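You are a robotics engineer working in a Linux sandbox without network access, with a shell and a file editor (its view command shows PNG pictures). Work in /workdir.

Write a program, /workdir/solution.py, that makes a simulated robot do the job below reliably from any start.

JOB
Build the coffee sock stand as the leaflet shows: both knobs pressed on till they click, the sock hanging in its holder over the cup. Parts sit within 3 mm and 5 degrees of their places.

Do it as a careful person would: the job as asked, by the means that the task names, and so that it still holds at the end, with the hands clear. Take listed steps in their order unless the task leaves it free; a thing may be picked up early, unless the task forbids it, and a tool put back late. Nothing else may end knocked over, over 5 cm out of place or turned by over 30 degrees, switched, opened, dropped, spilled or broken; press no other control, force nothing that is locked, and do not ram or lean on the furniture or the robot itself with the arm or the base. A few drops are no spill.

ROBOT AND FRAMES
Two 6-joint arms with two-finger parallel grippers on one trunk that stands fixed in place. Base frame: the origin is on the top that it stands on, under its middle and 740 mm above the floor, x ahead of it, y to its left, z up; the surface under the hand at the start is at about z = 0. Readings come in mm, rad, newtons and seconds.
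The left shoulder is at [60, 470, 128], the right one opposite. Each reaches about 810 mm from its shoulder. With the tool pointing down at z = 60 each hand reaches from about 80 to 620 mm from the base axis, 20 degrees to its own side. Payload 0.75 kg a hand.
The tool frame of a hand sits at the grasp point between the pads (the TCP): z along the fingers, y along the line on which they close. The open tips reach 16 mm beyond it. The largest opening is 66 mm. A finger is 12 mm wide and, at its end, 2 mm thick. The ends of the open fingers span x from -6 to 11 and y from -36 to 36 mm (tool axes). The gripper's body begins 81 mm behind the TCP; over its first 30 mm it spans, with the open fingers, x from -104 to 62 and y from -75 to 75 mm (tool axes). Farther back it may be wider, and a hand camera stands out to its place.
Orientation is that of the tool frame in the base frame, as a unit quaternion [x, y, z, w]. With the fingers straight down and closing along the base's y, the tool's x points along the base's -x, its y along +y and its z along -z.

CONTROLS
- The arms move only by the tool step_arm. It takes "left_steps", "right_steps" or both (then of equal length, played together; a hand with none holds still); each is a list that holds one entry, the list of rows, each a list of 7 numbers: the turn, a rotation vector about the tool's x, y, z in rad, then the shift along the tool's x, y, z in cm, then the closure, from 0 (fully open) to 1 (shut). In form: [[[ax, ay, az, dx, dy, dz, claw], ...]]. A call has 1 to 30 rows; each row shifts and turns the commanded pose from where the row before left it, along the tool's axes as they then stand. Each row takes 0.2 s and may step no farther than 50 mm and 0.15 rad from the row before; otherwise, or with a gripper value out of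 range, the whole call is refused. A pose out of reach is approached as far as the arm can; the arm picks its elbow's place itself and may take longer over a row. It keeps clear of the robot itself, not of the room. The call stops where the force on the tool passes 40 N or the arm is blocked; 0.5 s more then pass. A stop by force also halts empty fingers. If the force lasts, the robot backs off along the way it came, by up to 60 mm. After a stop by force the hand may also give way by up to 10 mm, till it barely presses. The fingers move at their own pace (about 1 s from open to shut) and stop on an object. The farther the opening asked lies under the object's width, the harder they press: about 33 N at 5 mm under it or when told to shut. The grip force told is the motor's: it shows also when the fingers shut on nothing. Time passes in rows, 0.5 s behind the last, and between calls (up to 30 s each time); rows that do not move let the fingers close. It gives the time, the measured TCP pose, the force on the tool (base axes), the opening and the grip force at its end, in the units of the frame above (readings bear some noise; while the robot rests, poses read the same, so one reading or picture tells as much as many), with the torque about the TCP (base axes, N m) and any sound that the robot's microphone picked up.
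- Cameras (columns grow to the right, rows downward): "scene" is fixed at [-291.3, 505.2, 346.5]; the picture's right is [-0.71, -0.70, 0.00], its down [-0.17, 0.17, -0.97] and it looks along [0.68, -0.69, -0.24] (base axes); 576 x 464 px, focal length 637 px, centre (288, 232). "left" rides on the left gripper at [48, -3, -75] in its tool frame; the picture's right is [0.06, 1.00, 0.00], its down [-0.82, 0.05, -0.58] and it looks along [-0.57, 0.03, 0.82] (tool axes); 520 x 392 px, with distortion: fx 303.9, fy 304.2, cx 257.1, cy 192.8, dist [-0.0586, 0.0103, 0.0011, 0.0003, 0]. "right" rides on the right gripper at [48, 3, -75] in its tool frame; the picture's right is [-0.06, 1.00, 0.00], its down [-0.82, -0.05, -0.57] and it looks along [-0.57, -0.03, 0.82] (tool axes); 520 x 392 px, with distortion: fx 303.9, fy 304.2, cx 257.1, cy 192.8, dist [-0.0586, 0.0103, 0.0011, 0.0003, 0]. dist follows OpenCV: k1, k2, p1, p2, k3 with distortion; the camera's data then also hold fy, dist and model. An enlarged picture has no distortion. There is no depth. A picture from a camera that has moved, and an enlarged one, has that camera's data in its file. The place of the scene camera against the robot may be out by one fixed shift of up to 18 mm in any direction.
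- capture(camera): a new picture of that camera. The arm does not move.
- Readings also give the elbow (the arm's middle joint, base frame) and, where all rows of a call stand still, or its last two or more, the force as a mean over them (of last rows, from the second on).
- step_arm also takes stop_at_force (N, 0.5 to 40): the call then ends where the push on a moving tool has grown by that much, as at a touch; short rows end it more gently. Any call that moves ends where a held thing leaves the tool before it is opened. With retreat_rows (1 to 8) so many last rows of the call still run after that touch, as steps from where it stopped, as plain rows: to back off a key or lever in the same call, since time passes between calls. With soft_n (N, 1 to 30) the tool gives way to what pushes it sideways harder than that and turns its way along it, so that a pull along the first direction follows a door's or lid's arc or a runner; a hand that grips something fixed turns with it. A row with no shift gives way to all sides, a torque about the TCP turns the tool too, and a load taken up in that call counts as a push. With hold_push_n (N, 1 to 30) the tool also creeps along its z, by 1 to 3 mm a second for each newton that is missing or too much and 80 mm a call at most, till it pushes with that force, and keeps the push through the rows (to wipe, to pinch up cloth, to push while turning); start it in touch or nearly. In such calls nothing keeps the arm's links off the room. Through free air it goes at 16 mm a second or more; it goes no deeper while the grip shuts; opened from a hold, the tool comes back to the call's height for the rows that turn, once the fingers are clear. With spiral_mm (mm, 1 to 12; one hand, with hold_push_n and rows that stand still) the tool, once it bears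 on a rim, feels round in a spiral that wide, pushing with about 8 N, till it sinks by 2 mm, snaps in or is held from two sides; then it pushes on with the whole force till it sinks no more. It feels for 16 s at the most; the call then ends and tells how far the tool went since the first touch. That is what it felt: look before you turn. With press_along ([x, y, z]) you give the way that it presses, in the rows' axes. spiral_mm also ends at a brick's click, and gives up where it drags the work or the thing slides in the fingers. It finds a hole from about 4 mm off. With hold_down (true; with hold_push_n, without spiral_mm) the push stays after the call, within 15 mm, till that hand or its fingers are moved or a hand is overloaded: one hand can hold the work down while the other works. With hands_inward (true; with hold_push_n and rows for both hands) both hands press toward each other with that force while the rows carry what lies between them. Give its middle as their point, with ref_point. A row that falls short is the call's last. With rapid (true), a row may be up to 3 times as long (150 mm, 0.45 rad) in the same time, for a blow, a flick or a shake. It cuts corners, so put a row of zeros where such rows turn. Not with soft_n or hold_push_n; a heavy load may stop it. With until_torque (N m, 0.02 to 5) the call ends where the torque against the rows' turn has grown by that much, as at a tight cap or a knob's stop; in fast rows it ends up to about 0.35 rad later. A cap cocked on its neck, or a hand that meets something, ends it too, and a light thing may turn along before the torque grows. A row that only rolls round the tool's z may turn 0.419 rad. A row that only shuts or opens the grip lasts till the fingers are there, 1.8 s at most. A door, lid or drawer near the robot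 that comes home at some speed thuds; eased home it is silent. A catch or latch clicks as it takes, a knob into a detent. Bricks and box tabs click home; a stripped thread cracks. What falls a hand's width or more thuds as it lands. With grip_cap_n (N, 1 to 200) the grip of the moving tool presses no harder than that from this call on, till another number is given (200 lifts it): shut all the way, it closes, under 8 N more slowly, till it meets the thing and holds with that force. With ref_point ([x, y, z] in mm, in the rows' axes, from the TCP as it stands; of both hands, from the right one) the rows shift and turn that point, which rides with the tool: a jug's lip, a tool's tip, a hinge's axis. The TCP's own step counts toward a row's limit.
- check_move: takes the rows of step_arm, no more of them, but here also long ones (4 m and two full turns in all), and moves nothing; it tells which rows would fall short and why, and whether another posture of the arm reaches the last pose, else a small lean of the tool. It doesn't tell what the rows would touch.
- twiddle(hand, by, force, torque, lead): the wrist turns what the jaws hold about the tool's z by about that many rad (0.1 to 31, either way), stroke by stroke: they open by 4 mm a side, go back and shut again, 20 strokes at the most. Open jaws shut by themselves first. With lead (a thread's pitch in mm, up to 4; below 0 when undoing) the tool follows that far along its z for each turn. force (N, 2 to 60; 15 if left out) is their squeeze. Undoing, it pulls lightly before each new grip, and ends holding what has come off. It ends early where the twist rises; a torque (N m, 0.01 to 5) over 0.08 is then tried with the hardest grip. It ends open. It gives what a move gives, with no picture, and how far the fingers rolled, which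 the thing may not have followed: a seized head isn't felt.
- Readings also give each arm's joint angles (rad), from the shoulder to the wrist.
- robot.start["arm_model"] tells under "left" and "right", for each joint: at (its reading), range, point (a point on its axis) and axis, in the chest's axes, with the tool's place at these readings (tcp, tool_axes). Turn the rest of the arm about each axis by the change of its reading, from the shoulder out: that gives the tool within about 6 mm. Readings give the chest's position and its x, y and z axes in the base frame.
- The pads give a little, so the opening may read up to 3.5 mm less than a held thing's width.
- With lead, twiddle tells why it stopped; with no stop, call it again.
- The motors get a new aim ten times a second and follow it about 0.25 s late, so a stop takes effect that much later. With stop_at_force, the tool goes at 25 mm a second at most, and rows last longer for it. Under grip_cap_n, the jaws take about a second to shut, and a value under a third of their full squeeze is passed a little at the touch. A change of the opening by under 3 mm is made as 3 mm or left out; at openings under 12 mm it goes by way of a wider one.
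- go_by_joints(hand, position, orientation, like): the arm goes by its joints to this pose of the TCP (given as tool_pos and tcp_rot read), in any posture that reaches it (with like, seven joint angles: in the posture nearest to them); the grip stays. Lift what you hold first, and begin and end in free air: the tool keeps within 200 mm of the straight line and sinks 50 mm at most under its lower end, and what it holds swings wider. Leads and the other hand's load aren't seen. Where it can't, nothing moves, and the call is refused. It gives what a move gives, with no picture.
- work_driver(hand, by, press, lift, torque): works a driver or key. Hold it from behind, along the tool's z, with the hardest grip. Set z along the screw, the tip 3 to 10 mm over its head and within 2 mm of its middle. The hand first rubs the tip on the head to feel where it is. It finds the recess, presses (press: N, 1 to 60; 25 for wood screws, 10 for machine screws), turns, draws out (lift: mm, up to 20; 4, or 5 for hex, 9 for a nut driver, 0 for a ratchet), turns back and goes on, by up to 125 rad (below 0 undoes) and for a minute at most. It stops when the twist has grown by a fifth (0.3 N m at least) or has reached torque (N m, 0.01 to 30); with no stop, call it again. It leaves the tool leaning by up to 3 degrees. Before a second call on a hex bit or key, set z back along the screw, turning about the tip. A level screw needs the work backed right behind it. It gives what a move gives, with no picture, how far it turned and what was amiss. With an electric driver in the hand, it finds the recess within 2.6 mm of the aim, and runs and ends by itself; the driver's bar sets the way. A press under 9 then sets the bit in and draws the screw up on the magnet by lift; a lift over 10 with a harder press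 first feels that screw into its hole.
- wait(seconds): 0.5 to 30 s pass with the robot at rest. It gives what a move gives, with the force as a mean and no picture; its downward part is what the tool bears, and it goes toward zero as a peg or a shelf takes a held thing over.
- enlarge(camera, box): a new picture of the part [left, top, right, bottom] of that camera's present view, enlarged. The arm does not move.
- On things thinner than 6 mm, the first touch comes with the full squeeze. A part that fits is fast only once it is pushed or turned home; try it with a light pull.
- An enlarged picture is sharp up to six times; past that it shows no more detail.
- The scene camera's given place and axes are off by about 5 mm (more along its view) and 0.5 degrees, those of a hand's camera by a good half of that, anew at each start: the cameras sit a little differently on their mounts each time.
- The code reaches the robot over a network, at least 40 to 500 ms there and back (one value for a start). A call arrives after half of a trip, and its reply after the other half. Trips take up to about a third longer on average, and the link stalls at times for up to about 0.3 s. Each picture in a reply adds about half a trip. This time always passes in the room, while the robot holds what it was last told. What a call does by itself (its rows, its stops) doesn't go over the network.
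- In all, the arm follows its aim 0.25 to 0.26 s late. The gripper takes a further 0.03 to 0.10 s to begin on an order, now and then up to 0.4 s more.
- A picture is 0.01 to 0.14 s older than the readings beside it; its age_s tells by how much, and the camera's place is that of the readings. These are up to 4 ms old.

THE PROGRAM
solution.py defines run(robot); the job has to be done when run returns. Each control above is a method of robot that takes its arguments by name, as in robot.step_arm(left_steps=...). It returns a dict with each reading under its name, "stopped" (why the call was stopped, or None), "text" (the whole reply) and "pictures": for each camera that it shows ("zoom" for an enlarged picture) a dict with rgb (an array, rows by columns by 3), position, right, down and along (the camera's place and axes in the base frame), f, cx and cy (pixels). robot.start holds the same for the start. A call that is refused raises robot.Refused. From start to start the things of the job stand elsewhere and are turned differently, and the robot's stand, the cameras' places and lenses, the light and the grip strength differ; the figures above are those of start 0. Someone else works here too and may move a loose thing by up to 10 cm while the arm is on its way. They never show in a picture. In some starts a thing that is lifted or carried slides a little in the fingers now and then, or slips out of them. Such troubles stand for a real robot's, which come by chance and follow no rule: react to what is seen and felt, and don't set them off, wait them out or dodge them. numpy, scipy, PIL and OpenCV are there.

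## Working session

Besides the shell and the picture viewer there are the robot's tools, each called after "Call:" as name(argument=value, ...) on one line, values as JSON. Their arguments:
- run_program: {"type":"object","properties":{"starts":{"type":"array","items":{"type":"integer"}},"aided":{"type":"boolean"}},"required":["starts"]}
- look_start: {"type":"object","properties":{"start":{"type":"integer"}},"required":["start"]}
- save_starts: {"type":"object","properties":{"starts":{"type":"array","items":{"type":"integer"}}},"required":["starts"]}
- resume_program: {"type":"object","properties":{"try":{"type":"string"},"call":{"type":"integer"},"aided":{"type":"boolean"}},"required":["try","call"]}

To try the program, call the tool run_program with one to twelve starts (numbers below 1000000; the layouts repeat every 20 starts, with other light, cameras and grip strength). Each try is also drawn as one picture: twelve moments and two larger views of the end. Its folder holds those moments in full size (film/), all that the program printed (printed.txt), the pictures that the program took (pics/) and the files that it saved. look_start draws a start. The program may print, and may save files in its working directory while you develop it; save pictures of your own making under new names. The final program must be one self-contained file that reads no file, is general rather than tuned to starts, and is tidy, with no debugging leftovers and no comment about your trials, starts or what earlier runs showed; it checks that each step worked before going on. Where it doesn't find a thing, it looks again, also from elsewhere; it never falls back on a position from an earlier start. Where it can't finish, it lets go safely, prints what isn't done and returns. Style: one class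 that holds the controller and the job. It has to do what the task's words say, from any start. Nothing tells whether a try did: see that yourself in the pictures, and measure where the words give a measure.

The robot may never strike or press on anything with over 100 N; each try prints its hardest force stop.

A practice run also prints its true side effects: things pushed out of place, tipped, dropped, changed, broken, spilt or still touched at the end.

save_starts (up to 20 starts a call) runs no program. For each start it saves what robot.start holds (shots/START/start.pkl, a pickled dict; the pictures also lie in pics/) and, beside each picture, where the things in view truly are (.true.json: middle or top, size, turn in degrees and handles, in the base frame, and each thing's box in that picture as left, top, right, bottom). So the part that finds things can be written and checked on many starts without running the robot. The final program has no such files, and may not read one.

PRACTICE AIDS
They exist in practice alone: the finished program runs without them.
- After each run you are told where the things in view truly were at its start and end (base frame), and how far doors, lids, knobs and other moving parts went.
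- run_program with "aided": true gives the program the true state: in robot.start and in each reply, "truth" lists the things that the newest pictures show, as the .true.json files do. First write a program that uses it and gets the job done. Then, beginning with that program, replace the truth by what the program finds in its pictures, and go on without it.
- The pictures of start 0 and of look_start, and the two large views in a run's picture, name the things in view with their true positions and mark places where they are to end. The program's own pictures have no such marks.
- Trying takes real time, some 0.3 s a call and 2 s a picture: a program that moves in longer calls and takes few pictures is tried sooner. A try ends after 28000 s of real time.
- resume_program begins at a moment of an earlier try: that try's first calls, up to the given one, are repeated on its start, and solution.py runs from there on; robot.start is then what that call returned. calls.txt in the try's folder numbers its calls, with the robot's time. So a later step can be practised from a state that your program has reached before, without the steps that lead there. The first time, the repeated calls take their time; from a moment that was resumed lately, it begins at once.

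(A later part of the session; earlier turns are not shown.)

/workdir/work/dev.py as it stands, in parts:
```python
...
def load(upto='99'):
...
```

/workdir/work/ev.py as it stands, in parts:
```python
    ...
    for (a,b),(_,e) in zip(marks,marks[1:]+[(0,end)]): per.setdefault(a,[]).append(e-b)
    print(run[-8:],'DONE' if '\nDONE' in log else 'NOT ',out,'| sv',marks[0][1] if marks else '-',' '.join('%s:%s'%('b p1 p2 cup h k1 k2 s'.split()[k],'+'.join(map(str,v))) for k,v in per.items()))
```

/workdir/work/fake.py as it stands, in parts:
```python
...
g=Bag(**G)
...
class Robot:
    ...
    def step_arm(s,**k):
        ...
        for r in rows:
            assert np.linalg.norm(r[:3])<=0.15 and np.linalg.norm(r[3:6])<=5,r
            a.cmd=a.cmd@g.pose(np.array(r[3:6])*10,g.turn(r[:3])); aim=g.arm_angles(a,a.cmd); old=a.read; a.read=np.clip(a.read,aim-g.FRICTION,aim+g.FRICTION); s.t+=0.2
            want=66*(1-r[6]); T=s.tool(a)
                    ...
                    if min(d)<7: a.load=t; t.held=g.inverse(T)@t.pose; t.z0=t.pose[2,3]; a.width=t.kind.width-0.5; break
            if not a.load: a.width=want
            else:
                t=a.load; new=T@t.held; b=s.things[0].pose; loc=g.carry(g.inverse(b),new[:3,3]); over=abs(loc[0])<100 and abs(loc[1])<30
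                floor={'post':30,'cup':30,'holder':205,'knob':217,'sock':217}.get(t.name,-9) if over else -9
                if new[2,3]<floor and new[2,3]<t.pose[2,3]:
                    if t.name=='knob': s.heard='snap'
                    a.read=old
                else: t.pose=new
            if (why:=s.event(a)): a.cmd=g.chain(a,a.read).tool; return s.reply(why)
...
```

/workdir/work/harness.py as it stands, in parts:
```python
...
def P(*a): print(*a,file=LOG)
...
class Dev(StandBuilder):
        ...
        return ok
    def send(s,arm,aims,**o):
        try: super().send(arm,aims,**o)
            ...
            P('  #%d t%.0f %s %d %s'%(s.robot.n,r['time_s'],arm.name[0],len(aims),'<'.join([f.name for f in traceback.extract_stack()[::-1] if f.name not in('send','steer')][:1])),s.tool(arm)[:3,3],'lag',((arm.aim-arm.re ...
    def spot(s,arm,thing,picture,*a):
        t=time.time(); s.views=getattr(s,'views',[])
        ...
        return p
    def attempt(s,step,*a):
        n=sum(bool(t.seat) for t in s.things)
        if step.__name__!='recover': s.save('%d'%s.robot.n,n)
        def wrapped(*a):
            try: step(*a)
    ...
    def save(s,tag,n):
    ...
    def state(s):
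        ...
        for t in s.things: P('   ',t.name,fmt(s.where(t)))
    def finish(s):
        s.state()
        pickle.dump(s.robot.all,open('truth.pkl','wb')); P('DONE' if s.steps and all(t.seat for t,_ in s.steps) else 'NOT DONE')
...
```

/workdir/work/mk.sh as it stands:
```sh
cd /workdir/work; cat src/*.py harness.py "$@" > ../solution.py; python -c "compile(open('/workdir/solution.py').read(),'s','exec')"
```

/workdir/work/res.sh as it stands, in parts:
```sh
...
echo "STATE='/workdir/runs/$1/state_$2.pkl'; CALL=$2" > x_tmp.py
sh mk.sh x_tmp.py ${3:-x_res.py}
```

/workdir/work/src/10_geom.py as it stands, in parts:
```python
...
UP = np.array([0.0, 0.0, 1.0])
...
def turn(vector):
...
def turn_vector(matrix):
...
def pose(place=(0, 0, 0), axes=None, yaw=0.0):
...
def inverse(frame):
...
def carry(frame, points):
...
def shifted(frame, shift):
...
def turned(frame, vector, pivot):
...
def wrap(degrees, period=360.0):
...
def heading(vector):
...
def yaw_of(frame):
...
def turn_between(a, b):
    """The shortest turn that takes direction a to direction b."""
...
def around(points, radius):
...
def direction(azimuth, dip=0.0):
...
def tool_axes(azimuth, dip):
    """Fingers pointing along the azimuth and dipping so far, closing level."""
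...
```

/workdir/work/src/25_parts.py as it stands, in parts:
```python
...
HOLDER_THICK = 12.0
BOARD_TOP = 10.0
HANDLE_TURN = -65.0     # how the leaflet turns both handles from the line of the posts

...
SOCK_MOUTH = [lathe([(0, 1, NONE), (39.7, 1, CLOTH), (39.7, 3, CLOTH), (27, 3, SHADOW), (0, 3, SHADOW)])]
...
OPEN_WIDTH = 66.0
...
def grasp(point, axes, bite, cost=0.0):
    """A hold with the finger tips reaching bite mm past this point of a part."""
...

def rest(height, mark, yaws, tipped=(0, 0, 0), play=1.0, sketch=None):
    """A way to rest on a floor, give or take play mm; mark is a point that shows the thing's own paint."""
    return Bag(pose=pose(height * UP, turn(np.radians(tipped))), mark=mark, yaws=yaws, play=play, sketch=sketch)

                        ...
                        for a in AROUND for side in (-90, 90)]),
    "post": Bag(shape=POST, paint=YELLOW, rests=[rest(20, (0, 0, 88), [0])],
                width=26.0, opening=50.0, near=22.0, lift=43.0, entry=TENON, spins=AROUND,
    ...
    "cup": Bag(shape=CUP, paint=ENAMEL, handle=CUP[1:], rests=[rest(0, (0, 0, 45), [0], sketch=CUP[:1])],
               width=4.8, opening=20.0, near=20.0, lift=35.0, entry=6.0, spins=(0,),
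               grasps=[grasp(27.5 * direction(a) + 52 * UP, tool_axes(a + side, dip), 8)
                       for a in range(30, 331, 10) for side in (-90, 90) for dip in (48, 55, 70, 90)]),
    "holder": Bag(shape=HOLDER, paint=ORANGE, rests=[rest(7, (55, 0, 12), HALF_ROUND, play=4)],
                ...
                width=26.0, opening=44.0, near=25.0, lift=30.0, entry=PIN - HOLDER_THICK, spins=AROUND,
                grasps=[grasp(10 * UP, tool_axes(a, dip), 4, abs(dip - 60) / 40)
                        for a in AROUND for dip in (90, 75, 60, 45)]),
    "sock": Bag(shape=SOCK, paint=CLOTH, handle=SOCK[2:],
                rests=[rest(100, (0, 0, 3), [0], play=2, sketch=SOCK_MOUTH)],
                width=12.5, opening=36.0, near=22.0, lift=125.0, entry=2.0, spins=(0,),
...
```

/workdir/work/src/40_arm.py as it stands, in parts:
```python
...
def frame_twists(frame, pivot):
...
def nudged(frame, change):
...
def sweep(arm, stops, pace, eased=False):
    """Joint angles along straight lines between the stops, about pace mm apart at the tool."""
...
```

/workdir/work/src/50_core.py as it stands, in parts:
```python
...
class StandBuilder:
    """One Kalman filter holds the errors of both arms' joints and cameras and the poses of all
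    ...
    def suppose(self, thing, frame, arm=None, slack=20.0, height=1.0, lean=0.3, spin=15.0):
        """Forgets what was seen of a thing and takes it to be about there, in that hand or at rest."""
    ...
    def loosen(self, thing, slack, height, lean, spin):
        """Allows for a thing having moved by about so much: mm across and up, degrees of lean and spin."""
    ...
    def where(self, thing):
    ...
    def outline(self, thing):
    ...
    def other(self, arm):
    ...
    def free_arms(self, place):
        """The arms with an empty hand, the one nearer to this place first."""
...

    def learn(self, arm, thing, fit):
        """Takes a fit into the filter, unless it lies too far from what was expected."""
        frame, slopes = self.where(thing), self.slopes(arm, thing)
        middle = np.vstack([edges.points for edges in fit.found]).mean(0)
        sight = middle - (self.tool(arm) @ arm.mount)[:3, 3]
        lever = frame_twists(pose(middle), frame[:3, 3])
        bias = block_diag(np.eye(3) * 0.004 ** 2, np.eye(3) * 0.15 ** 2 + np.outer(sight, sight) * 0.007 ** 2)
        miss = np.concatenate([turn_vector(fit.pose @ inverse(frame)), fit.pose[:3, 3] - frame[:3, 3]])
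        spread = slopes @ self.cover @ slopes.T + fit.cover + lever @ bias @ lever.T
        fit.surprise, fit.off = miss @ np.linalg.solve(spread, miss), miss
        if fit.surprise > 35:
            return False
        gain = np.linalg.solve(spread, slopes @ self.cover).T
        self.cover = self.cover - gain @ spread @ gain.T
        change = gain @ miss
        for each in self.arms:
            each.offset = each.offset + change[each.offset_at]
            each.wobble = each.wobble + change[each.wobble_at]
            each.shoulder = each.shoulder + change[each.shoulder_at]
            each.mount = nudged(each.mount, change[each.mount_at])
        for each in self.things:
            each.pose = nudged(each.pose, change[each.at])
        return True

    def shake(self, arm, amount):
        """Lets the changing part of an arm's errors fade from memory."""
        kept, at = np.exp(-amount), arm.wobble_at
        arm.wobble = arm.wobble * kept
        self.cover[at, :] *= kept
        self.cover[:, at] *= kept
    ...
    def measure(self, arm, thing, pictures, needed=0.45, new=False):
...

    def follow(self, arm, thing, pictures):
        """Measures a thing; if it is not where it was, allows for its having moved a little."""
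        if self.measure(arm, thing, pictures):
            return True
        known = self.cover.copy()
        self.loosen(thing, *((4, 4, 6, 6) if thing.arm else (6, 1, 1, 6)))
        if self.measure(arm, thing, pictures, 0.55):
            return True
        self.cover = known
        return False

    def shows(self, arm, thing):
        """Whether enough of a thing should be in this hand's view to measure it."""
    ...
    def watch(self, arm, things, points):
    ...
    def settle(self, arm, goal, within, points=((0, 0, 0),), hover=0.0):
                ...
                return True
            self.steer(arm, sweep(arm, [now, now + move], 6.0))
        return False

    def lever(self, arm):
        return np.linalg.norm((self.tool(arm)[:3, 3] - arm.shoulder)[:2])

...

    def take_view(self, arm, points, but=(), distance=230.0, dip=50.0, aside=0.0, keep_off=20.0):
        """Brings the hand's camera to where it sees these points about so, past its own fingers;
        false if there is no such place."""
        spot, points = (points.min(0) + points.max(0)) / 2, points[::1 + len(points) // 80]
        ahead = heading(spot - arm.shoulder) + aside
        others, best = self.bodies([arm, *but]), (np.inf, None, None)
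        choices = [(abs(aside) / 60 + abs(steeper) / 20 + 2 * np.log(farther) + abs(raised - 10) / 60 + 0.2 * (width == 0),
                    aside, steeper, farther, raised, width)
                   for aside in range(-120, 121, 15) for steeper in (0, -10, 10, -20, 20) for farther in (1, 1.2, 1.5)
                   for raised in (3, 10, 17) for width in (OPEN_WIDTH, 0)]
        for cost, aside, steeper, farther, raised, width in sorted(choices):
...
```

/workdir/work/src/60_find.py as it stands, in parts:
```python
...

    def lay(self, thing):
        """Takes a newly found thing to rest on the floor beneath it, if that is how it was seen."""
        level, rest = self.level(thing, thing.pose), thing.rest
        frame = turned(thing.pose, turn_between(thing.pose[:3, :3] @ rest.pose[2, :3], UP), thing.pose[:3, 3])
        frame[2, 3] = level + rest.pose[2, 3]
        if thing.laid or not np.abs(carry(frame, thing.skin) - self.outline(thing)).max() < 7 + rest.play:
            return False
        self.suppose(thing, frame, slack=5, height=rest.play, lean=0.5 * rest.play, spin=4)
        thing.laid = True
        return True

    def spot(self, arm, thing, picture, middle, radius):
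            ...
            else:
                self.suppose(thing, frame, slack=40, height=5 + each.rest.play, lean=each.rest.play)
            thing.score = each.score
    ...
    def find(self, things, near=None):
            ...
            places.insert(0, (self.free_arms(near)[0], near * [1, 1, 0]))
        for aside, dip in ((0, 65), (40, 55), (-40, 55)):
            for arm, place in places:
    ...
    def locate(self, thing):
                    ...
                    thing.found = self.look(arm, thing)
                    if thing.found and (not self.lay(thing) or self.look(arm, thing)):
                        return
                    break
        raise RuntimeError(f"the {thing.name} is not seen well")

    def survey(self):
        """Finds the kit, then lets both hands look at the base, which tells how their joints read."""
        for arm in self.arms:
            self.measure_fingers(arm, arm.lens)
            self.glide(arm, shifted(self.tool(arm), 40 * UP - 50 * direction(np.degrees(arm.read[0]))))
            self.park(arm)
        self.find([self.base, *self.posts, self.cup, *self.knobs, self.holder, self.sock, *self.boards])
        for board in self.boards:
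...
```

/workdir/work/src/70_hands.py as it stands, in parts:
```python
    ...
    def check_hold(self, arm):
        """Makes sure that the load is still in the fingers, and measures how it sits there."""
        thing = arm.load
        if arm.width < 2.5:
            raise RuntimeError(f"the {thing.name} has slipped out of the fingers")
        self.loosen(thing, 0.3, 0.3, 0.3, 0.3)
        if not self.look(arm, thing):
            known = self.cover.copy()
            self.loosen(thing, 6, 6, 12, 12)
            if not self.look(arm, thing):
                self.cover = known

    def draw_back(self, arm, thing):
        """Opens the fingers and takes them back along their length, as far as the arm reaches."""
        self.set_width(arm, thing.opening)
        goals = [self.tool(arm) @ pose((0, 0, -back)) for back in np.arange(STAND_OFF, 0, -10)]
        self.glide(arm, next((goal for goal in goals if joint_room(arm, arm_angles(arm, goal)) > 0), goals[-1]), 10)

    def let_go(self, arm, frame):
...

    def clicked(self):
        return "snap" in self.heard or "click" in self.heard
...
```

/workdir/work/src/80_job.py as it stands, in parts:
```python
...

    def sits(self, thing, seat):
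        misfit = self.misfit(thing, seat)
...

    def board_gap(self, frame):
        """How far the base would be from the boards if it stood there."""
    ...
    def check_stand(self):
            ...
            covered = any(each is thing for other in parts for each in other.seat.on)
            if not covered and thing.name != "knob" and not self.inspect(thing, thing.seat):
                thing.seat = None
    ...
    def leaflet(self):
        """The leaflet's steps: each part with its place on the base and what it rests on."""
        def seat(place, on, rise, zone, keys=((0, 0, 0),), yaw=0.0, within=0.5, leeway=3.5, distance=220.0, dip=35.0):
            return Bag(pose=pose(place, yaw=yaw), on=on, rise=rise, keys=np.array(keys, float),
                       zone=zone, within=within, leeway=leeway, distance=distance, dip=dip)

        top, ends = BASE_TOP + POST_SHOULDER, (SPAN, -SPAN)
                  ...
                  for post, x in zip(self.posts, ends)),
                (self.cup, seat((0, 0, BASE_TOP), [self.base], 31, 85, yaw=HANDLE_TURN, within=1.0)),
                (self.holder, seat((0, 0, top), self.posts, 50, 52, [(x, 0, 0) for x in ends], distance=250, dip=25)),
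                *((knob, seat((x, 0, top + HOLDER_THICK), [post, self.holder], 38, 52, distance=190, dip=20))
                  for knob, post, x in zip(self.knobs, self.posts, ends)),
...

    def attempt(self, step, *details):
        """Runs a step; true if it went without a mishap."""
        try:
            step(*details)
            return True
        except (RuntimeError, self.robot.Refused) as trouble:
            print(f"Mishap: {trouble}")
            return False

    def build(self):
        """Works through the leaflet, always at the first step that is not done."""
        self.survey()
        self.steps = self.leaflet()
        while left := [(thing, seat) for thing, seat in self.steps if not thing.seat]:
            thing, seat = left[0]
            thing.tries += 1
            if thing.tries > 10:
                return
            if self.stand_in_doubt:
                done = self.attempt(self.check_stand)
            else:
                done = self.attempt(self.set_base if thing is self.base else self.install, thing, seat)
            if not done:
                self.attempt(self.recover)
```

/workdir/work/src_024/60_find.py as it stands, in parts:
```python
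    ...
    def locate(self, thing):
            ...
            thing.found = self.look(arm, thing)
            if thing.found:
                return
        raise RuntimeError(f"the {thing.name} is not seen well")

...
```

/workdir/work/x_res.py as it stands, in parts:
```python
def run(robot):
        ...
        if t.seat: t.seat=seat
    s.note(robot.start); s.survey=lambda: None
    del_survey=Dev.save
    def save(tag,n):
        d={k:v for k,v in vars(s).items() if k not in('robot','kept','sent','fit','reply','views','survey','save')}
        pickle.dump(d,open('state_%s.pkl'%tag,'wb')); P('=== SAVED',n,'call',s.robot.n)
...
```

```bash
cd /workdir/work; cp -r src src_026; python - <<'E'
import re
def sub(f,a,b,n=1):
    s=open(f).read(); assert s.count(a)>=1,(f,a); assert n==0 or s.count(a)==n,(f,a,s.count(a)); open(f,'w').write(s.replace(a,b))
C='src/50_core.py'; F='src/60_find.py'; H='src/70_hands.py'; J='src/80_job.py'; K='src/25_parts.py'
s=open(C).read()
a=s.index('    def learn('); b=s.index('    def shake(')
s=s[:a]+'''    def learn(self, arm, thing, fit):
        """Takes a fit into the filter. The errors of its edge points are largely shared,
        and the size in a picture tells the distance only roughly."""
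        frame, points = self.where(thing), np.vstack([edges.points for edges in fit.found])
        middle, extent = points.mean(0), np.linalg.norm(np.ptp(points, axis=0))
        depth = (middle - (self.tool(arm) @ arm.mount)[:3, 3]) * (0.003 + 1 / extent)
        lever = frame_twists(pose(middle), frame[:3, 3])
        bias = block_diag(np.eye(3) * 0.004 ** 2, np.eye(3) * 0.15 ** 2 + np.outer(depth, depth))
        miss = np.concatenate([turn_vector(fit.pose @ inverse(frame)), fit.pose[:3, 3] - frame[:3, 3]])
        return self.update(self.slopes(arm, thing), miss, fit.cover * max(1, fit.count / 30) + lever @ bias @ lever.T)

    def update(self, slopes, miss, noise):
        """One step of the filter; false, and no change, if the news lies too far from what was expected."""
        spread = slopes @ self.cover @ slopes.T + noise
        if miss @ np.linalg.solve(spread, miss) > 25:
            return False
        gain = np.linalg.solve(spread, slopes @ self.cover).T
        self.cover = self.cover - gain @ spread @ gain.T
        change = gain @ miss
        for arm in self.arms:
            arm.offset = arm.offset + change[arm.offset_at]
            arm.wobble = arm.wobble + change[arm.wobble_at]
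            arm.shoulder = arm.shoulder + change[arm.shoulder_at]
            arm.mount = nudged(arm.mount, change[arm.mount_at])
        for thing in self.things:
            thing.pose = nudged(thing.pose, change[thing.at])
        return True

'''+s[b:]
a=s.index('    def follow('); b=s.index('    def shows(')
s=s[:a]+'''    def follow(self, arm, thing, pictures):
        """Measures a thing; if it is not where it was, allows for its having moved a little."""
        known = self.cover.copy()
        for share in (0, 0.25, 1):
            self.loosen(thing, *share * np.array((4, 4, 6, 6) if thing.arm else (6, 1, 1, 6)))
            if self.measure(arm, thing, pictures, 0.45 + 0.1 * share):
                return True
        self.cover = known
        return False

'''+s[b:]
open(C,'w').write(s)
sub(C,'''            self.steer(arm, sweep(arm, [now, now + move], 6.0))
        return False
''','''            self.steer(arm, sweep(arm, [now, now + move], 6.0))
            if np.linalg.norm(arm.force) > 22:
                raise RuntimeError(f"the {arm.name} hand has met something")
        return False
''')
sub(C,'''aside=0.0, keep_off=20.0):
        """Brings the hand's camera to where it sees these points about so, past its own fingers;
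        false if there is no such place."""''','''aside=0.0, keep_off=20.0, anew=False):
        """Brings the hand's camera to where it sees these points about so, past its own fingers,
        and with anew from another side than now; false if there is no such place."""''')
sub(C,'''        ahead = heading(spot - arm.shoulder) + aside
''','''        ahead, now = heading(spot - arm.shoulder) + aside, heading(spot - (self.tool(arm) @ arm.mount)[:3, 3])
''')
sub(C,'''                   for aside in range(-120, 121, 15) for steeper in (0, -10, 10, -20, 20) for farther in (1, 1.2, 1.5)
                   for raised in (3, 10, 17) for width in (OPEN_WIDTH, 0)]''','''                   for aside in range(-120, 121, 15) if not anew or 50 < abs(wrap(ahead + aside - now)) < 130
                   for steeper in (0, -10, 10, -20, 20) for farther in (1, 1.2, 1.5)
                   for raised in (3, 10, 17) for width in (OPEN_WIDTH, 0)]''')
s=open(F).read()
a=s.index('    def lay('); b=s.index('    def spot(')
s=s[:a]+'''    def lay(self, thing):
        """Takes a newly found thing to rest on the floor beneath it, if that fits how it was seen."""
        level, rest, frame = self.level(thing, thing.pose), thing.rest, thing.pose
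        if not thing.laid and not np.isnan(level):
            slopes = np.zeros((3, len(self.cover)))
            slopes[:, thing.at] = frame_twists(frame, frame[:3, 3])[[0, 1, 5]]
            miss = [*turn_between(frame[:3, :3] @ rest.pose[2, :3], UP)[:2], level + rest.pose[2, 3] - frame[2, 3]]
            thing.laid = self.update(slopes, np.array(miss), np.diag(np.square([*np.radians([rest.lean] * 2), rest.play])))

'''+s[b:]
open(F,'w').write(s)
sub(F,'height=5 + each.rest.play, lean=each.rest.play)','height=5 + each.rest.play, lean=each.rest.lean)')
sub(F,'''                    if thing.found and (not self.lay(thing) or self.look(arm, thing)):
                        return
''','''                    if thing.found:
                        return self.lay(thing)
''')
sub(K,'''def rest(height, mark, yaws, tipped=(0, 0, 0), play=1.0, sketch=None):
    """A way to rest on a floor, give or take play mm; mark is a point that shows the thing's own paint."""
    return Bag(pose=pose(height * UP, turn(np.radians(tipped))), mark=mark, yaws=yaws, play=play, sketch=sketch)''',
'''def rest(height, mark, yaws, tipped=(0, 0, 0), play=0.8, lean=0.5, sketch=None):
    """A way to rest on a floor, give or take play mm and lean degrees; mark is a point that shows
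    the thing's own paint, and sketch a part of it that is the same all round."""
    return Bag(pose=pose(height * UP, turn(np.radians(tipped))), mark=mark, yaws=yaws, play=play, lean=lean,
               sketch=sketch)''')
sub(K,'rest(20, (0, 0, 88), [0])','rest(20, (0, 0, 88), [0], lean=1)')
sub(K,'play=2, sketch=SOCK_MOUTH','play=2, lean=2, sketch=SOCK_MOUTH')
sub(K,'''               width=4.8, opening=20.0, near=20.0, lift=35.0, entry=6.0, spins=(0,),
               grasps=[grasp(27.5 * direction(a) + 52 * UP, tool_axes(a + side, dip), 8)
''','''               width=4.8, opening=16.0, near=26.0, lift=35.0, entry=6.0, spins=(0,),
               grasps=[grasp(27.5 * direction(a) + 56 * UP, tool_axes(a + side, dip), 11, 1.0 * (dip < 50))
''')
sub(K,'grasp(10 * UP, tool_axes(a, dip), 4, abs(dip - 60) / 40)','grasp(11 * UP, tool_axes(a, dip), 4, abs(dip - 60) / 40)')

sub(H,'''        """Makes sure that the load is still in the fingers, and measures how it sits there."""
        thing = arm.load
        if arm.width < 2.5:
            raise RuntimeError(f"the {thing.name} has slipped out of the fingers")
        self.loosen(thing, 0.3, 0.3, 0.3, 0.3)
        if not self.look(arm, thing):
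            known = self.cover.copy()
            self.loosen(thing, 6, 6, 12, 12)
            if not self.look(arm, thing):
                self.cover = known
''','''        """Makes sure that the load is still in the fingers, and measures how it sits there.
        If it seems to have slid far, the other hand has a look, too."""
        thing, eye, before = arm.load, self.other(arm), self.outline(arm.load)
        if arm.width < 2.5:
            raise RuntimeError(f"the {thing.name} has slipped out of the fingers")
        self.loosen(thing, 0.3, 0.3, 0.3, 0.3)
        if not self.look(arm, thing):
            known = self.cover.copy()
            self.loosen(thing, 6, 6, 12, 12)
            if not self.look(arm, thing):
                self.cover = known
        if thing is not self.base and np.abs(self.outline(thing) - before).max() > 15:
            self.loosen(thing, 2, 2, 6, 6)
            if self.take_view(eye, self.outline(thing), [thing], 280, 35, keep_off=35):
                self.look(eye, thing)
                self.park(eye)
''')
sub(H,'''    def clicked(self):''','''    def press_home(self, knob, seat):
        """Presses on the top of a knob that sits loose on its pin, with a finger on each side of its crown."""
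        def tool(arm, dip, height):
            top = carry(knob.pose, (KNOB_CROWN + height) * UP)
            return pose(top, tool_axes(heading(top - arm.shoulder), dip)) @ pose((0, 0, -16))

        cost, arm, dip = min(((effort(arm, tool(arm, dip, 0), 30) + self.risk(arm, knob, tool(arm, dip, 0), 30)
                               - dip / 60, arm, dip) for arm in self.arms for dip in (85, 75, 65, 55, 45)),
                             key=lambda each: each[0])
        if cost == np.inf:
            raise RuntimeError("no way to press the knob")
        self.park(self.other(arm))
        self.travel(arm, tool(arm, dip, 30))
        self.set_width(arm, 13)
        if not self.look(arm, knob):
            raise RuntimeError("the knob is no longer where it was")
        self.glide(arm, tool(arm, dip, 10), 8)
        self.settle(arm, tool(arm, dip, 0), 1.0, [(0, 0, 16)], hover=7)
        self.sink(arm, (self.tool(arm) - tool(arm, dip, -2))[2, 3], 3)
        self.press(arm)
        self.glide(arm, shifted(self.tool(arm), 30 * UP), 8)
        if self.clicked():
            self.suppose(knob, self.place(seat), slack=1, height=0.5, lean=0.7, spin=3)
        elif not (self.inspect(knob, seat) and self.misfit(knob, seat).over < 1):
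            raise RuntimeError("the knob did not click")
        knob.seat = seat

    def clicked(self):''')
sub(K,'BOARD_TOP = 10.0\n','KNOB_CROWN = 26.0\nBOARD_TOP = 10.0\n')

s=open(J).read()
a=s.index('    def sits('); b=s.index('    def board_gap(')
s=s[:a]+'''    def sits(self, thing, seat, leniency=1.0):
        misfit = self.misfit(thing, seat)
        return max(misfit.beside / seat.leeway, misfit.over / 2.8, misfit.lean / 4, misfit.spin / 3) < leniency

    def zone(self, thing, seat, frames):
        """The points that matter of a part in these poses and of what it is to rest on."""
        points = np.vstack([carry(frame, thing.skin) for frame in frames] + [self.outline(each) for each in seat.on])
        return points[np.linalg.norm(points[:, None] - carry(self.place(seat), seat.keys), axis=2).min(1) < seat.zone]

    def inspect(self, thing, seat, leniency=1.0):
        """Measures a part against what it rests on, with each free hand's camera; true if it sits well."""
        seen = False
        self.loosen(thing, 1, 1, 1, 2)
        for arm in self.free_arms(thing.pose[:3, 3]):
            self.park(self.other(arm))
            zone = self.zone(thing, seat, [thing.pose])
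            if self.take_view(arm, zone, [thing, *seat.on], seat.distance, seat.dip + 10, self.bearing(arm, seat)):
                picture = self.picture(arm, around(zone, 10))
                seen |= [self.follow(arm, each, [picture]) for each in (*seat.on, thing)][-1]
        return seen and self.sits(thing, seat, leniency)

    def bearing(self, arm, seat):
        """From how far aside this hand is to look at a place: along the handle, if the part has one."""
        place = self.place(seat)
        return wrap(yaw_of(place) - heading(place[:3, 3] - arm.shoulder), 180) if seat.pose[0, 1] else 0.0

    def line_up(self, arm, seat, goal, zone):
        """Brings the load just over its place, with the other hand looking on from two sides."""
        thing, eye, zoom = arm.load, self.other(arm), around(zone, 10)
        if not any([self.watch(hand, seat.on, zoom) for hand in (eye, arm)]):
            self.stand_in_doubt = True
            raise RuntimeError(f"the place for the {thing.name} is not seen")
        self.glide(arm, goal(thing.entry + 12), 8)
        for hand in (arm, eye):
            self.watch(hand, [*seat.on, thing], zoom)
        if self.take_view(eye, zone, [thing, *seat.on], seat.distance, seat.dip, self.bearing(eye, seat), 35, anew=True):
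            self.watch(eye, [*seat.on, thing], zoom)
        for _ in range(4):
            met = self.settle(arm, goal(thing.entry), seat.within, carry(thing.pose, seat.keys), hover=7)
            before = carry(self.where(thing), seat.keys)
            self.watch(eye, [thing], zoom)
            if met and np.abs(carry(self.where(thing), seat.keys) - before)[:, :2].max() < seat.within:
                break

    def seat_load(self, arm, seat, spin):
        """Lowers the load into its place and lets it go; if it lands on a rim, lifts it and aims anew."""
        thing, eye = arm.load, self.other(arm)

        def over(height):
            return shifted(self.place(seat) @ pose(yaw=spin), height * UP)

        def goal(height):
            return over(height) @ inverse(thing.pose)

        self.travel(arm, goal(seat.rise))
        self.check_hold(arm)
        zone = self.zone(thing, seat, [over(0), over(thing.entry + 12)])
        self.take_view(eye, zone, [thing, *seat.on], seat.distance, seat.dip, -20 * np.sign(self.bearing(eye, seat)), 35)
        zoom = around(zone, 10)
        for _ in range(6):
            self.line_up(arm, seat, goal, zone)
            self.sink(arm, self.misfit(thing, seat).over - max(thing.entry - 8, 0.5), 9 if thing.entry > 6 else 3)
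            self.loosen(thing, 0.3, 1.0, 0.3, 0.3)
            self.watch(eye, [thing], zoom)
            if self.misfit(thing, seat).over < max(thing.entry - 3.5, 4):
                break
            self.relax(arm)
            self.glide(arm, goal(thing.entry + 25), 8)
            self.check_hold(arm)
        else:
            raise RuntimeError(f"the {thing.name} does not go into its place")
        if self.misfit(thing, seat).over > seat.loose + 4:
            self.glide(arm, goal(seat.loose + 1), 4)
            self.sink(arm, self.misfit(thing, seat).over - seat.loose + 1.5, 5)
            self.watch(eye, [thing], zoom)
        self.let_go(arm, over(seat.loose))
        self.loosen(thing, 0.5, 2, 1, 1)
        self.watch(eye, seat.on, zoom)
        if self.watch(eye, [thing], zoom) and not seat.loose and self.sits(thing, seat):
            thing.seat = seat

    def awaits_press(self, thing, seat):
        misfit = self.misfit(thing, seat)
        return seat.loose and misfit.beside < 4 and misfit.over < thing.entry - 2 and misfit.lean < 12

    def pick_up(self, thing, seat):
        """Takes a part with a grasp that brings it to its place, or else sets it down better turned."""
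        goals = [self.place(seat) @ pose(yaw=spin) for spin in thing.spins]
        plan = self.plan(thing, thing.pose, goals, seat.rise)
        first = self.stop_over(thing, goals, seat.rise) if plan.cost > 7 else Bag(total=np.inf)
        if first.total + 2 < plan.cost:
            self.take(first.arm, thing, first.hold)
            self.set_down(first.arm, first.goal)
        elif plan.cost < np.inf:
            self.take(plan.arm, thing, plan.hold)
        else:
            raise RuntimeError(f"no way to take the {thing.name} to its place")

    def bring(self, arm, seat):
        """Takes the load to its place, or puts it back if it no longer sits in the hand so that it gets there."""
        thing = arm.load
        tools = {spin: self.place(seat) @ pose(yaw=spin) @ inverse(thing.pose) for spin in thing.spins}
        cost, spin = min((min(effort(arm, tool, seat.rise), 99) + min(self.risk(arm, thing, tool, seat.rise), 15), spin)
                         for spin, tool in tools.items())
        if cost < 99:
            self.seat_load(arm, seat, spin)
        else:
            self.set_down(arm, thing.home)

    def install(self, thing, seat):
        """One try at bringing a part to its place, from wherever it is."""
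        for arm in self.arms:
            if arm.load and arm.load is not thing:
                self.set_down(arm, arm.load.home)
        if not thing.arm:
            self.locate(thing)
            if self.misfit(thing, seat).beside < 8 and self.inspect(thing, seat) and not seat.loose:
                thing.seat = seat
            elif not self.awaits_press(thing, seat):
                self.heard = ""
                self.pick_up(thing, seat)
        if thing.arm:
            self.bring(thing.arm, seat)
        if self.awaits_press(thing, seat):
            self.press_home(thing, seat)
        for arm in self.arms:
            self.park(arm)

'''+s[b:]
open(J,'w').write(s)
sub(J,'''        def seat(place, on, rise, zone, keys=((0, 0, 0),), yaw=0.0, within=0.5, leeway=3.5, distance=220.0, dip=35.0):
            return Bag(pose=pose(place, yaw=yaw), on=on, rise=rise, keys=np.array(keys, float),
                       zone=zone, within=within, leeway=leeway, distance=distance, dip=dip)
''','''        def seat(place, on, rise, zone, keys=((0, 0, 0),), yaw=0.0, **special):
            usual = dict(within=0.5, leeway=3.5, loose=0.0, distance=220.0, dip=35.0)
            return Bag(pose=pose(place, yaw=yaw), on=on, rise=rise, zone=zone, keys=np.array(keys, float),
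                       **{**usual, **special})
''')
sub(J,'yaw=HANDLE_TURN, within=1.0)','yaw=HANDLE_TURN, within=1.0, dip=50)')
sub(J,'38, 52, distance=190, dip=20)','38, 52, loose=3.5, distance=190, dip=20)')
sub(J,'''            if not covered and thing.name != "knob" and not self.inspect(thing, thing.seat):''','''            if not covered and not thing.seat.loose and not self.inspect(thing, thing.seat, 1.5):''')
sub('harness.py',"    def send(s,arm,aims,**o):","""    def update(s,slopes,miss,noise):
        su=miss@np.linalg.solve(slopes@s.cover@slopes.T+noise,miss)
        if len(miss)==6: s.fit.surprise,s.fit.off=su,miss
        else: P('LAY su%.0f'%su,np.degrees(miss[:2]),'%.1f'%miss[2])
        return super().update(slopes,miss,noise)
    def send(s,arm,aims,**o):""")
sub('ev.py',"18.5","17.5"); sub('ev.py',"33.5","32.7")
sub('fake.py',"""            if not a.load: a.width=want
""","""            if not a.load:
                a.width=want
                for t in s.things:
                    tip=g.carry(g.inverse(t.pose),g.carry(T,(0,0,16)))
                    if t.name=='knob' and want<15 and np.hypot(*tip[:2])<6 and 0<tip[2]<25:
                        if t.pose[2,3]>218 and np.abs(aim-a.read).max()>0.03: t.pose[2,3]=217; s.heard='snap'
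                        a.read=old
""")
sub('fake.py',"""'knob':217,'sock'""","""'knob':220.5,'sock'""")
sub('fake.py',"""                    if t.name=='knob': s.heard='snap'
""","")
sub('fake.py',"a.read=np.clip(a.read,aim-g.FRICTION,aim+g.FRICTION); s.t+=0.2","a.read=np.clip(a.read,aim-g.FRICTION,aim+g.FRICTION); s.t+=0.2; free=a.read")
sub('fake.py',"np.abs(aim-a.read).max()>0.03","np.abs(aim-old).max()>0.03")
E
python - <<'E'
import glob,re,numpy as np
F=[]
for f in glob.glob('/workdir/runs/026*/log.txt'):
    for l in open(f):
        m=re.search(r' (settle|glide|travel) .* F \[([-\d ]+)\]',l)
        if m: F.append((np.linalg.norm([int(x) for x in m.group(2).split()]),m.group(1),f[-16:-8],l.split()[0]))
for k in ('settle','glide','travel'):
    x=sorted([f for f in F if f[1]==k]); print(k,len(x),np.percentile([f[0] for f in x],[50,90,99]).round(1),[(round(f[0]),f[2],f[3]) for f in x[-5:]])
E
sh mk.sh x_all.py; (OMP_NUM_THREADS=1 python fake.py 0 2>&1 | tail -12) & (OMP_NUM_THREADS=1 python fake.py 13 2>&1 | tail -12); wait
```

```text
settle 1902 [ 5.9 13.2 18.3] [(20, 'start109', '#1872'), (20, 'start105', '#1028'), (20, 'start105', '#883'), (21, 'start103', '#263'), (30, 'start103', '#264')]
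glide 837 [ 6.1 13.6 18.8] [(19, 'start105', '#857'), (20, 'start109', '#1783'), (20, 'start105', '#1025'), (20, 'start105', '#974'), (20, 'start109', '#1768')]
travel 1190 [ 6.7 10.7 15.1] [(16, 'start111', '#43'), (17, 'start111', '#46'), (17, 'start109', '#1666'), (17, 'start100', '#37'), (17, 'start100', '#40')]
calls 433 time 379 base [ 233. -106.    0.] -161
  post [74.9 -0.1 30.9] 30 0.0;  post [-74.7  -0.1  30.9] 0 0.0;  knob [-74.9   1.3 217. ] -60 0.0;  knob [ 75.1   1.2 217. ] -90 0.0;  cup [ 0.2 -1.2 30.1] 115 0.0;  holder [  0.   -0.1 206.5] 180 0.0;  sock [ -0.3  -0.6 218. ] 115 0.0;calls 439 time 359 base [234.  34.   0.] -161
  post [75. -0. 31.] 28 0.0;  post [-75.6  -0.1  31. ] 14 0.0;  knob [ 75.3   1.8 217. ] -151 0.0;  knob [-75.8   1.6 217. ] 134 0.0;  cup [-0.3 -1.4 30.2] 115 0.0;  holder [ -0.4   0.  207. ] 180 0.0;  sock [ -0.6  -0.3 218.4] 115 0.0;
```

```bash
cd /workdir/work; cat > ed.py <<'E'
C='src/50_core.py'; F='src/60_find.py'; H='src/70_hands.py'; J='src/80_job.py'; K='src/25_parts.py'; V='src/30_vision.py'; A='src/40_arm.py'
def sub(f,a,b,n=1):
    s=open(f).read(); assert s.count(a)>=1,(f,a); assert n==0 or s.count(a)==n,(f,a,s.count(a)); open(f,'w').write(s.replace(a,b))
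def cut(f,a,b,new):
    s=open(f).read(); i=s.index(a); j=s.index(b,i) if b else len(s); open(f,'w').write(s[:i]+new+s[j:])
E
python - <<'E'
from ed import *
sub(C,'np.linalg.norm(arm.force) > 22','np.linalg.norm(arm.force) > 26')
sub(F,'''    def survey(self):
        """Finds the kit, then lets both hands look at the base, which tells how their joints read."""
        for arm in self.arms:
            self.measure_fingers(arm, arm.lens)
            self.glide(arm, shifted(self.tool(arm), 40 * UP - 50 * direction(np.degrees(arm.read[0]))))
            self.park(arm)
''','''    def stand_back(self, arm):
        self.measure_fingers(arm, arm.lens)
        self.glide(arm, shifted(self.tool(arm), 40 * UP - 50 * direction(np.degrees(arm.read[0]))))
        self.park(arm)

    def survey(self):
        """Finds the kit, then lets both hands look at the base, which tells how their joints read."""
''')
sub(F,"((0, 65), (40, 55), (-40, 55))","((0, 65), (40, 55), (-40, 55), (15, 45))")
cut(J,'    def build(',None,'''    def build(self):
        """Works through the leaflet, always at the first step that is not done, and checks the whole at the end."""
        for arm in self.arms:
            self.attempt(self.stand_back, arm)
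        if not any(self.attempt(self.survey) for _ in range(3)):
            return
        self.steps = self.leaflet()
        while left := [(thing, seat) for thing, seat in self.steps if not thing.seat]:
            thing, seat = left[0]
            thing.tries += 1
            if thing.tries > 10:
                return
            if self.stand_in_doubt:
                self.attempt(self.check_stand)
            else:
                self.attempt(self.set_base if thing is self.base else self.install, thing, seat)
            if all(thing.seat for thing, _ in self.steps):
                self.attempt(self.check_stand)

    def finish(self):
        """Puts down whatever is still held, brings the hands clear, and tells how the job stands."""
        for arm in self.arms:
            for _ in range(2):
                if arm.load:
                    self.attempt(self.set_down, arm, arm.load.home)
            if arm.load:
                self.attempt(self.lower, arm, arm.load.home)
        for arm in self.arms:
            self.attempt(self.park, arm)
        undone = [thing.name for thing in self.things if not thing.carries and not thing.seat]
        print("Not done: " + ", ".join(undone) + " not in place." if undone else "The stand is built.")


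def run(robot):
    builder = StandBuilder(robot)
    builder.build()
    builder.finish()
''')
cut(J,'    def attempt(','    def build(','''    def attempt(self, step, *details):
        """Runs a step; true if it went without a mishap. After one, the arms are brought to order."""
        try:
            step(*details)
            return True
        except (RuntimeError, self.robot.Refused) as trouble:
            print(f"Mishap: {trouble}")
            if step != self.recover:
                self.attempt(self.recover)
            return False

''')
sub('harness.py','''        if step.__name__!='recover': s.save('%d'%s.robot.n,n)
''','''        if step.__name__=='recover':
            try: step()
            except (RuntimeError,s.robot.Refused) as e: P('TROUBLE in recover',e)
            return
        if step.__name__ not in('park','stand_back'): s.save('%d'%s.robot.n,n)
''')
sub('harness.py',"    def finish(s):\n        s.state()","    def finish(s):\n        super().finish(); s.state()")
sub('ev.py',"'b p1 p2 cup h k1 k2 s'","'b p1 p2 cup h k1 k2 s end'")
sub('x_res.py',"s.survey=lambda: None","s.survey=Bag; s.stand_back=id")
sub('x_res.py',"'survey','save'","'survey','save','stand_back'")
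E
sh mk.sh x_all.py; (OMP_NUM_THREADS=1 python fake.py 10 2>&1 | tail -12) & (OMP_NUM_THREADS=1 python fake.py 16 move:cup:40:30:120 slide:sock:60:12 2>&1 | tail -12); wait; grep -E "TROUBLE|SAVED|LAY" /tmp/fk16/log.txt | tr '\n' ';'
```

```text
EVENT move:cup:40:30:120 177
Mishap: the cup is no longer where it was
EVENT slide:sock:60:12 418
The stand is built.
calls 474 time 430 base [234. -61.   0.] 19
  post [-75.  -0.  31.] -165 0.0;  post [74.8 -0.  31. ] -165 0.0;  knob [-75.2  -1.5 217. ] 90 0.0;  knob [ 75.   -1.5 217. ] 1 0.0;  cup [-0.1  0.9 31.3] -65 0.0;  holder [  0.4  -0.5 206.9] 0 0.0;  sock [  0.9  -0.4 218.8] -65 0.0;The stand is built.
calls 479 time 436 base [232. -22.   0.] 19
  post [-75.    0.1  31. ] -165 0.0;  post [74.8 -0.1 31. ] -165 0.0;  knob [-75.1  -1.5 217. ] 103 0.0;  knob [ 75.   -1.6 217. ] 0 0.0;  cup [-0.2  1.2 30.1] -65 0.0;  holder [ -0.   0. 207.] 0 0.0;  sock [  0.1   0.6 218.6] -65 0.0;=== SAVED 0 call 6;LAY su0 [ 0.1 -0.1] 1.7;LAY su0 [-0.  -0.1] 1.4;LAY su0 [0. 0.] 1.7;LAY su1 [ 0. -0.] 4.4;LAY su1 [-0. -0.] 4.3;LAY su0 [0.1 0. ] -2.2;LAY su0 [0.1 0.1] 0.9;=== SAVED 0 call 38;LAY su0 [ 0. -0.] 0.5;=== SAVED 0 call 67;=== SAVED 1 call 71;=== SAVED 2 call 122;=== SAVED 3 call 171;TROUBLE the cup is no longer where it was install>pick_up>take;=== SAVED 3 call 183;LAY su0 [ 0. -0.] 1.7;=== SAVED 4 call 234;=== SAVED 5 call 284;=== SAVED 6 call 342;=== SAVED 7 call 403;=== SAVED 8 call 450;
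```

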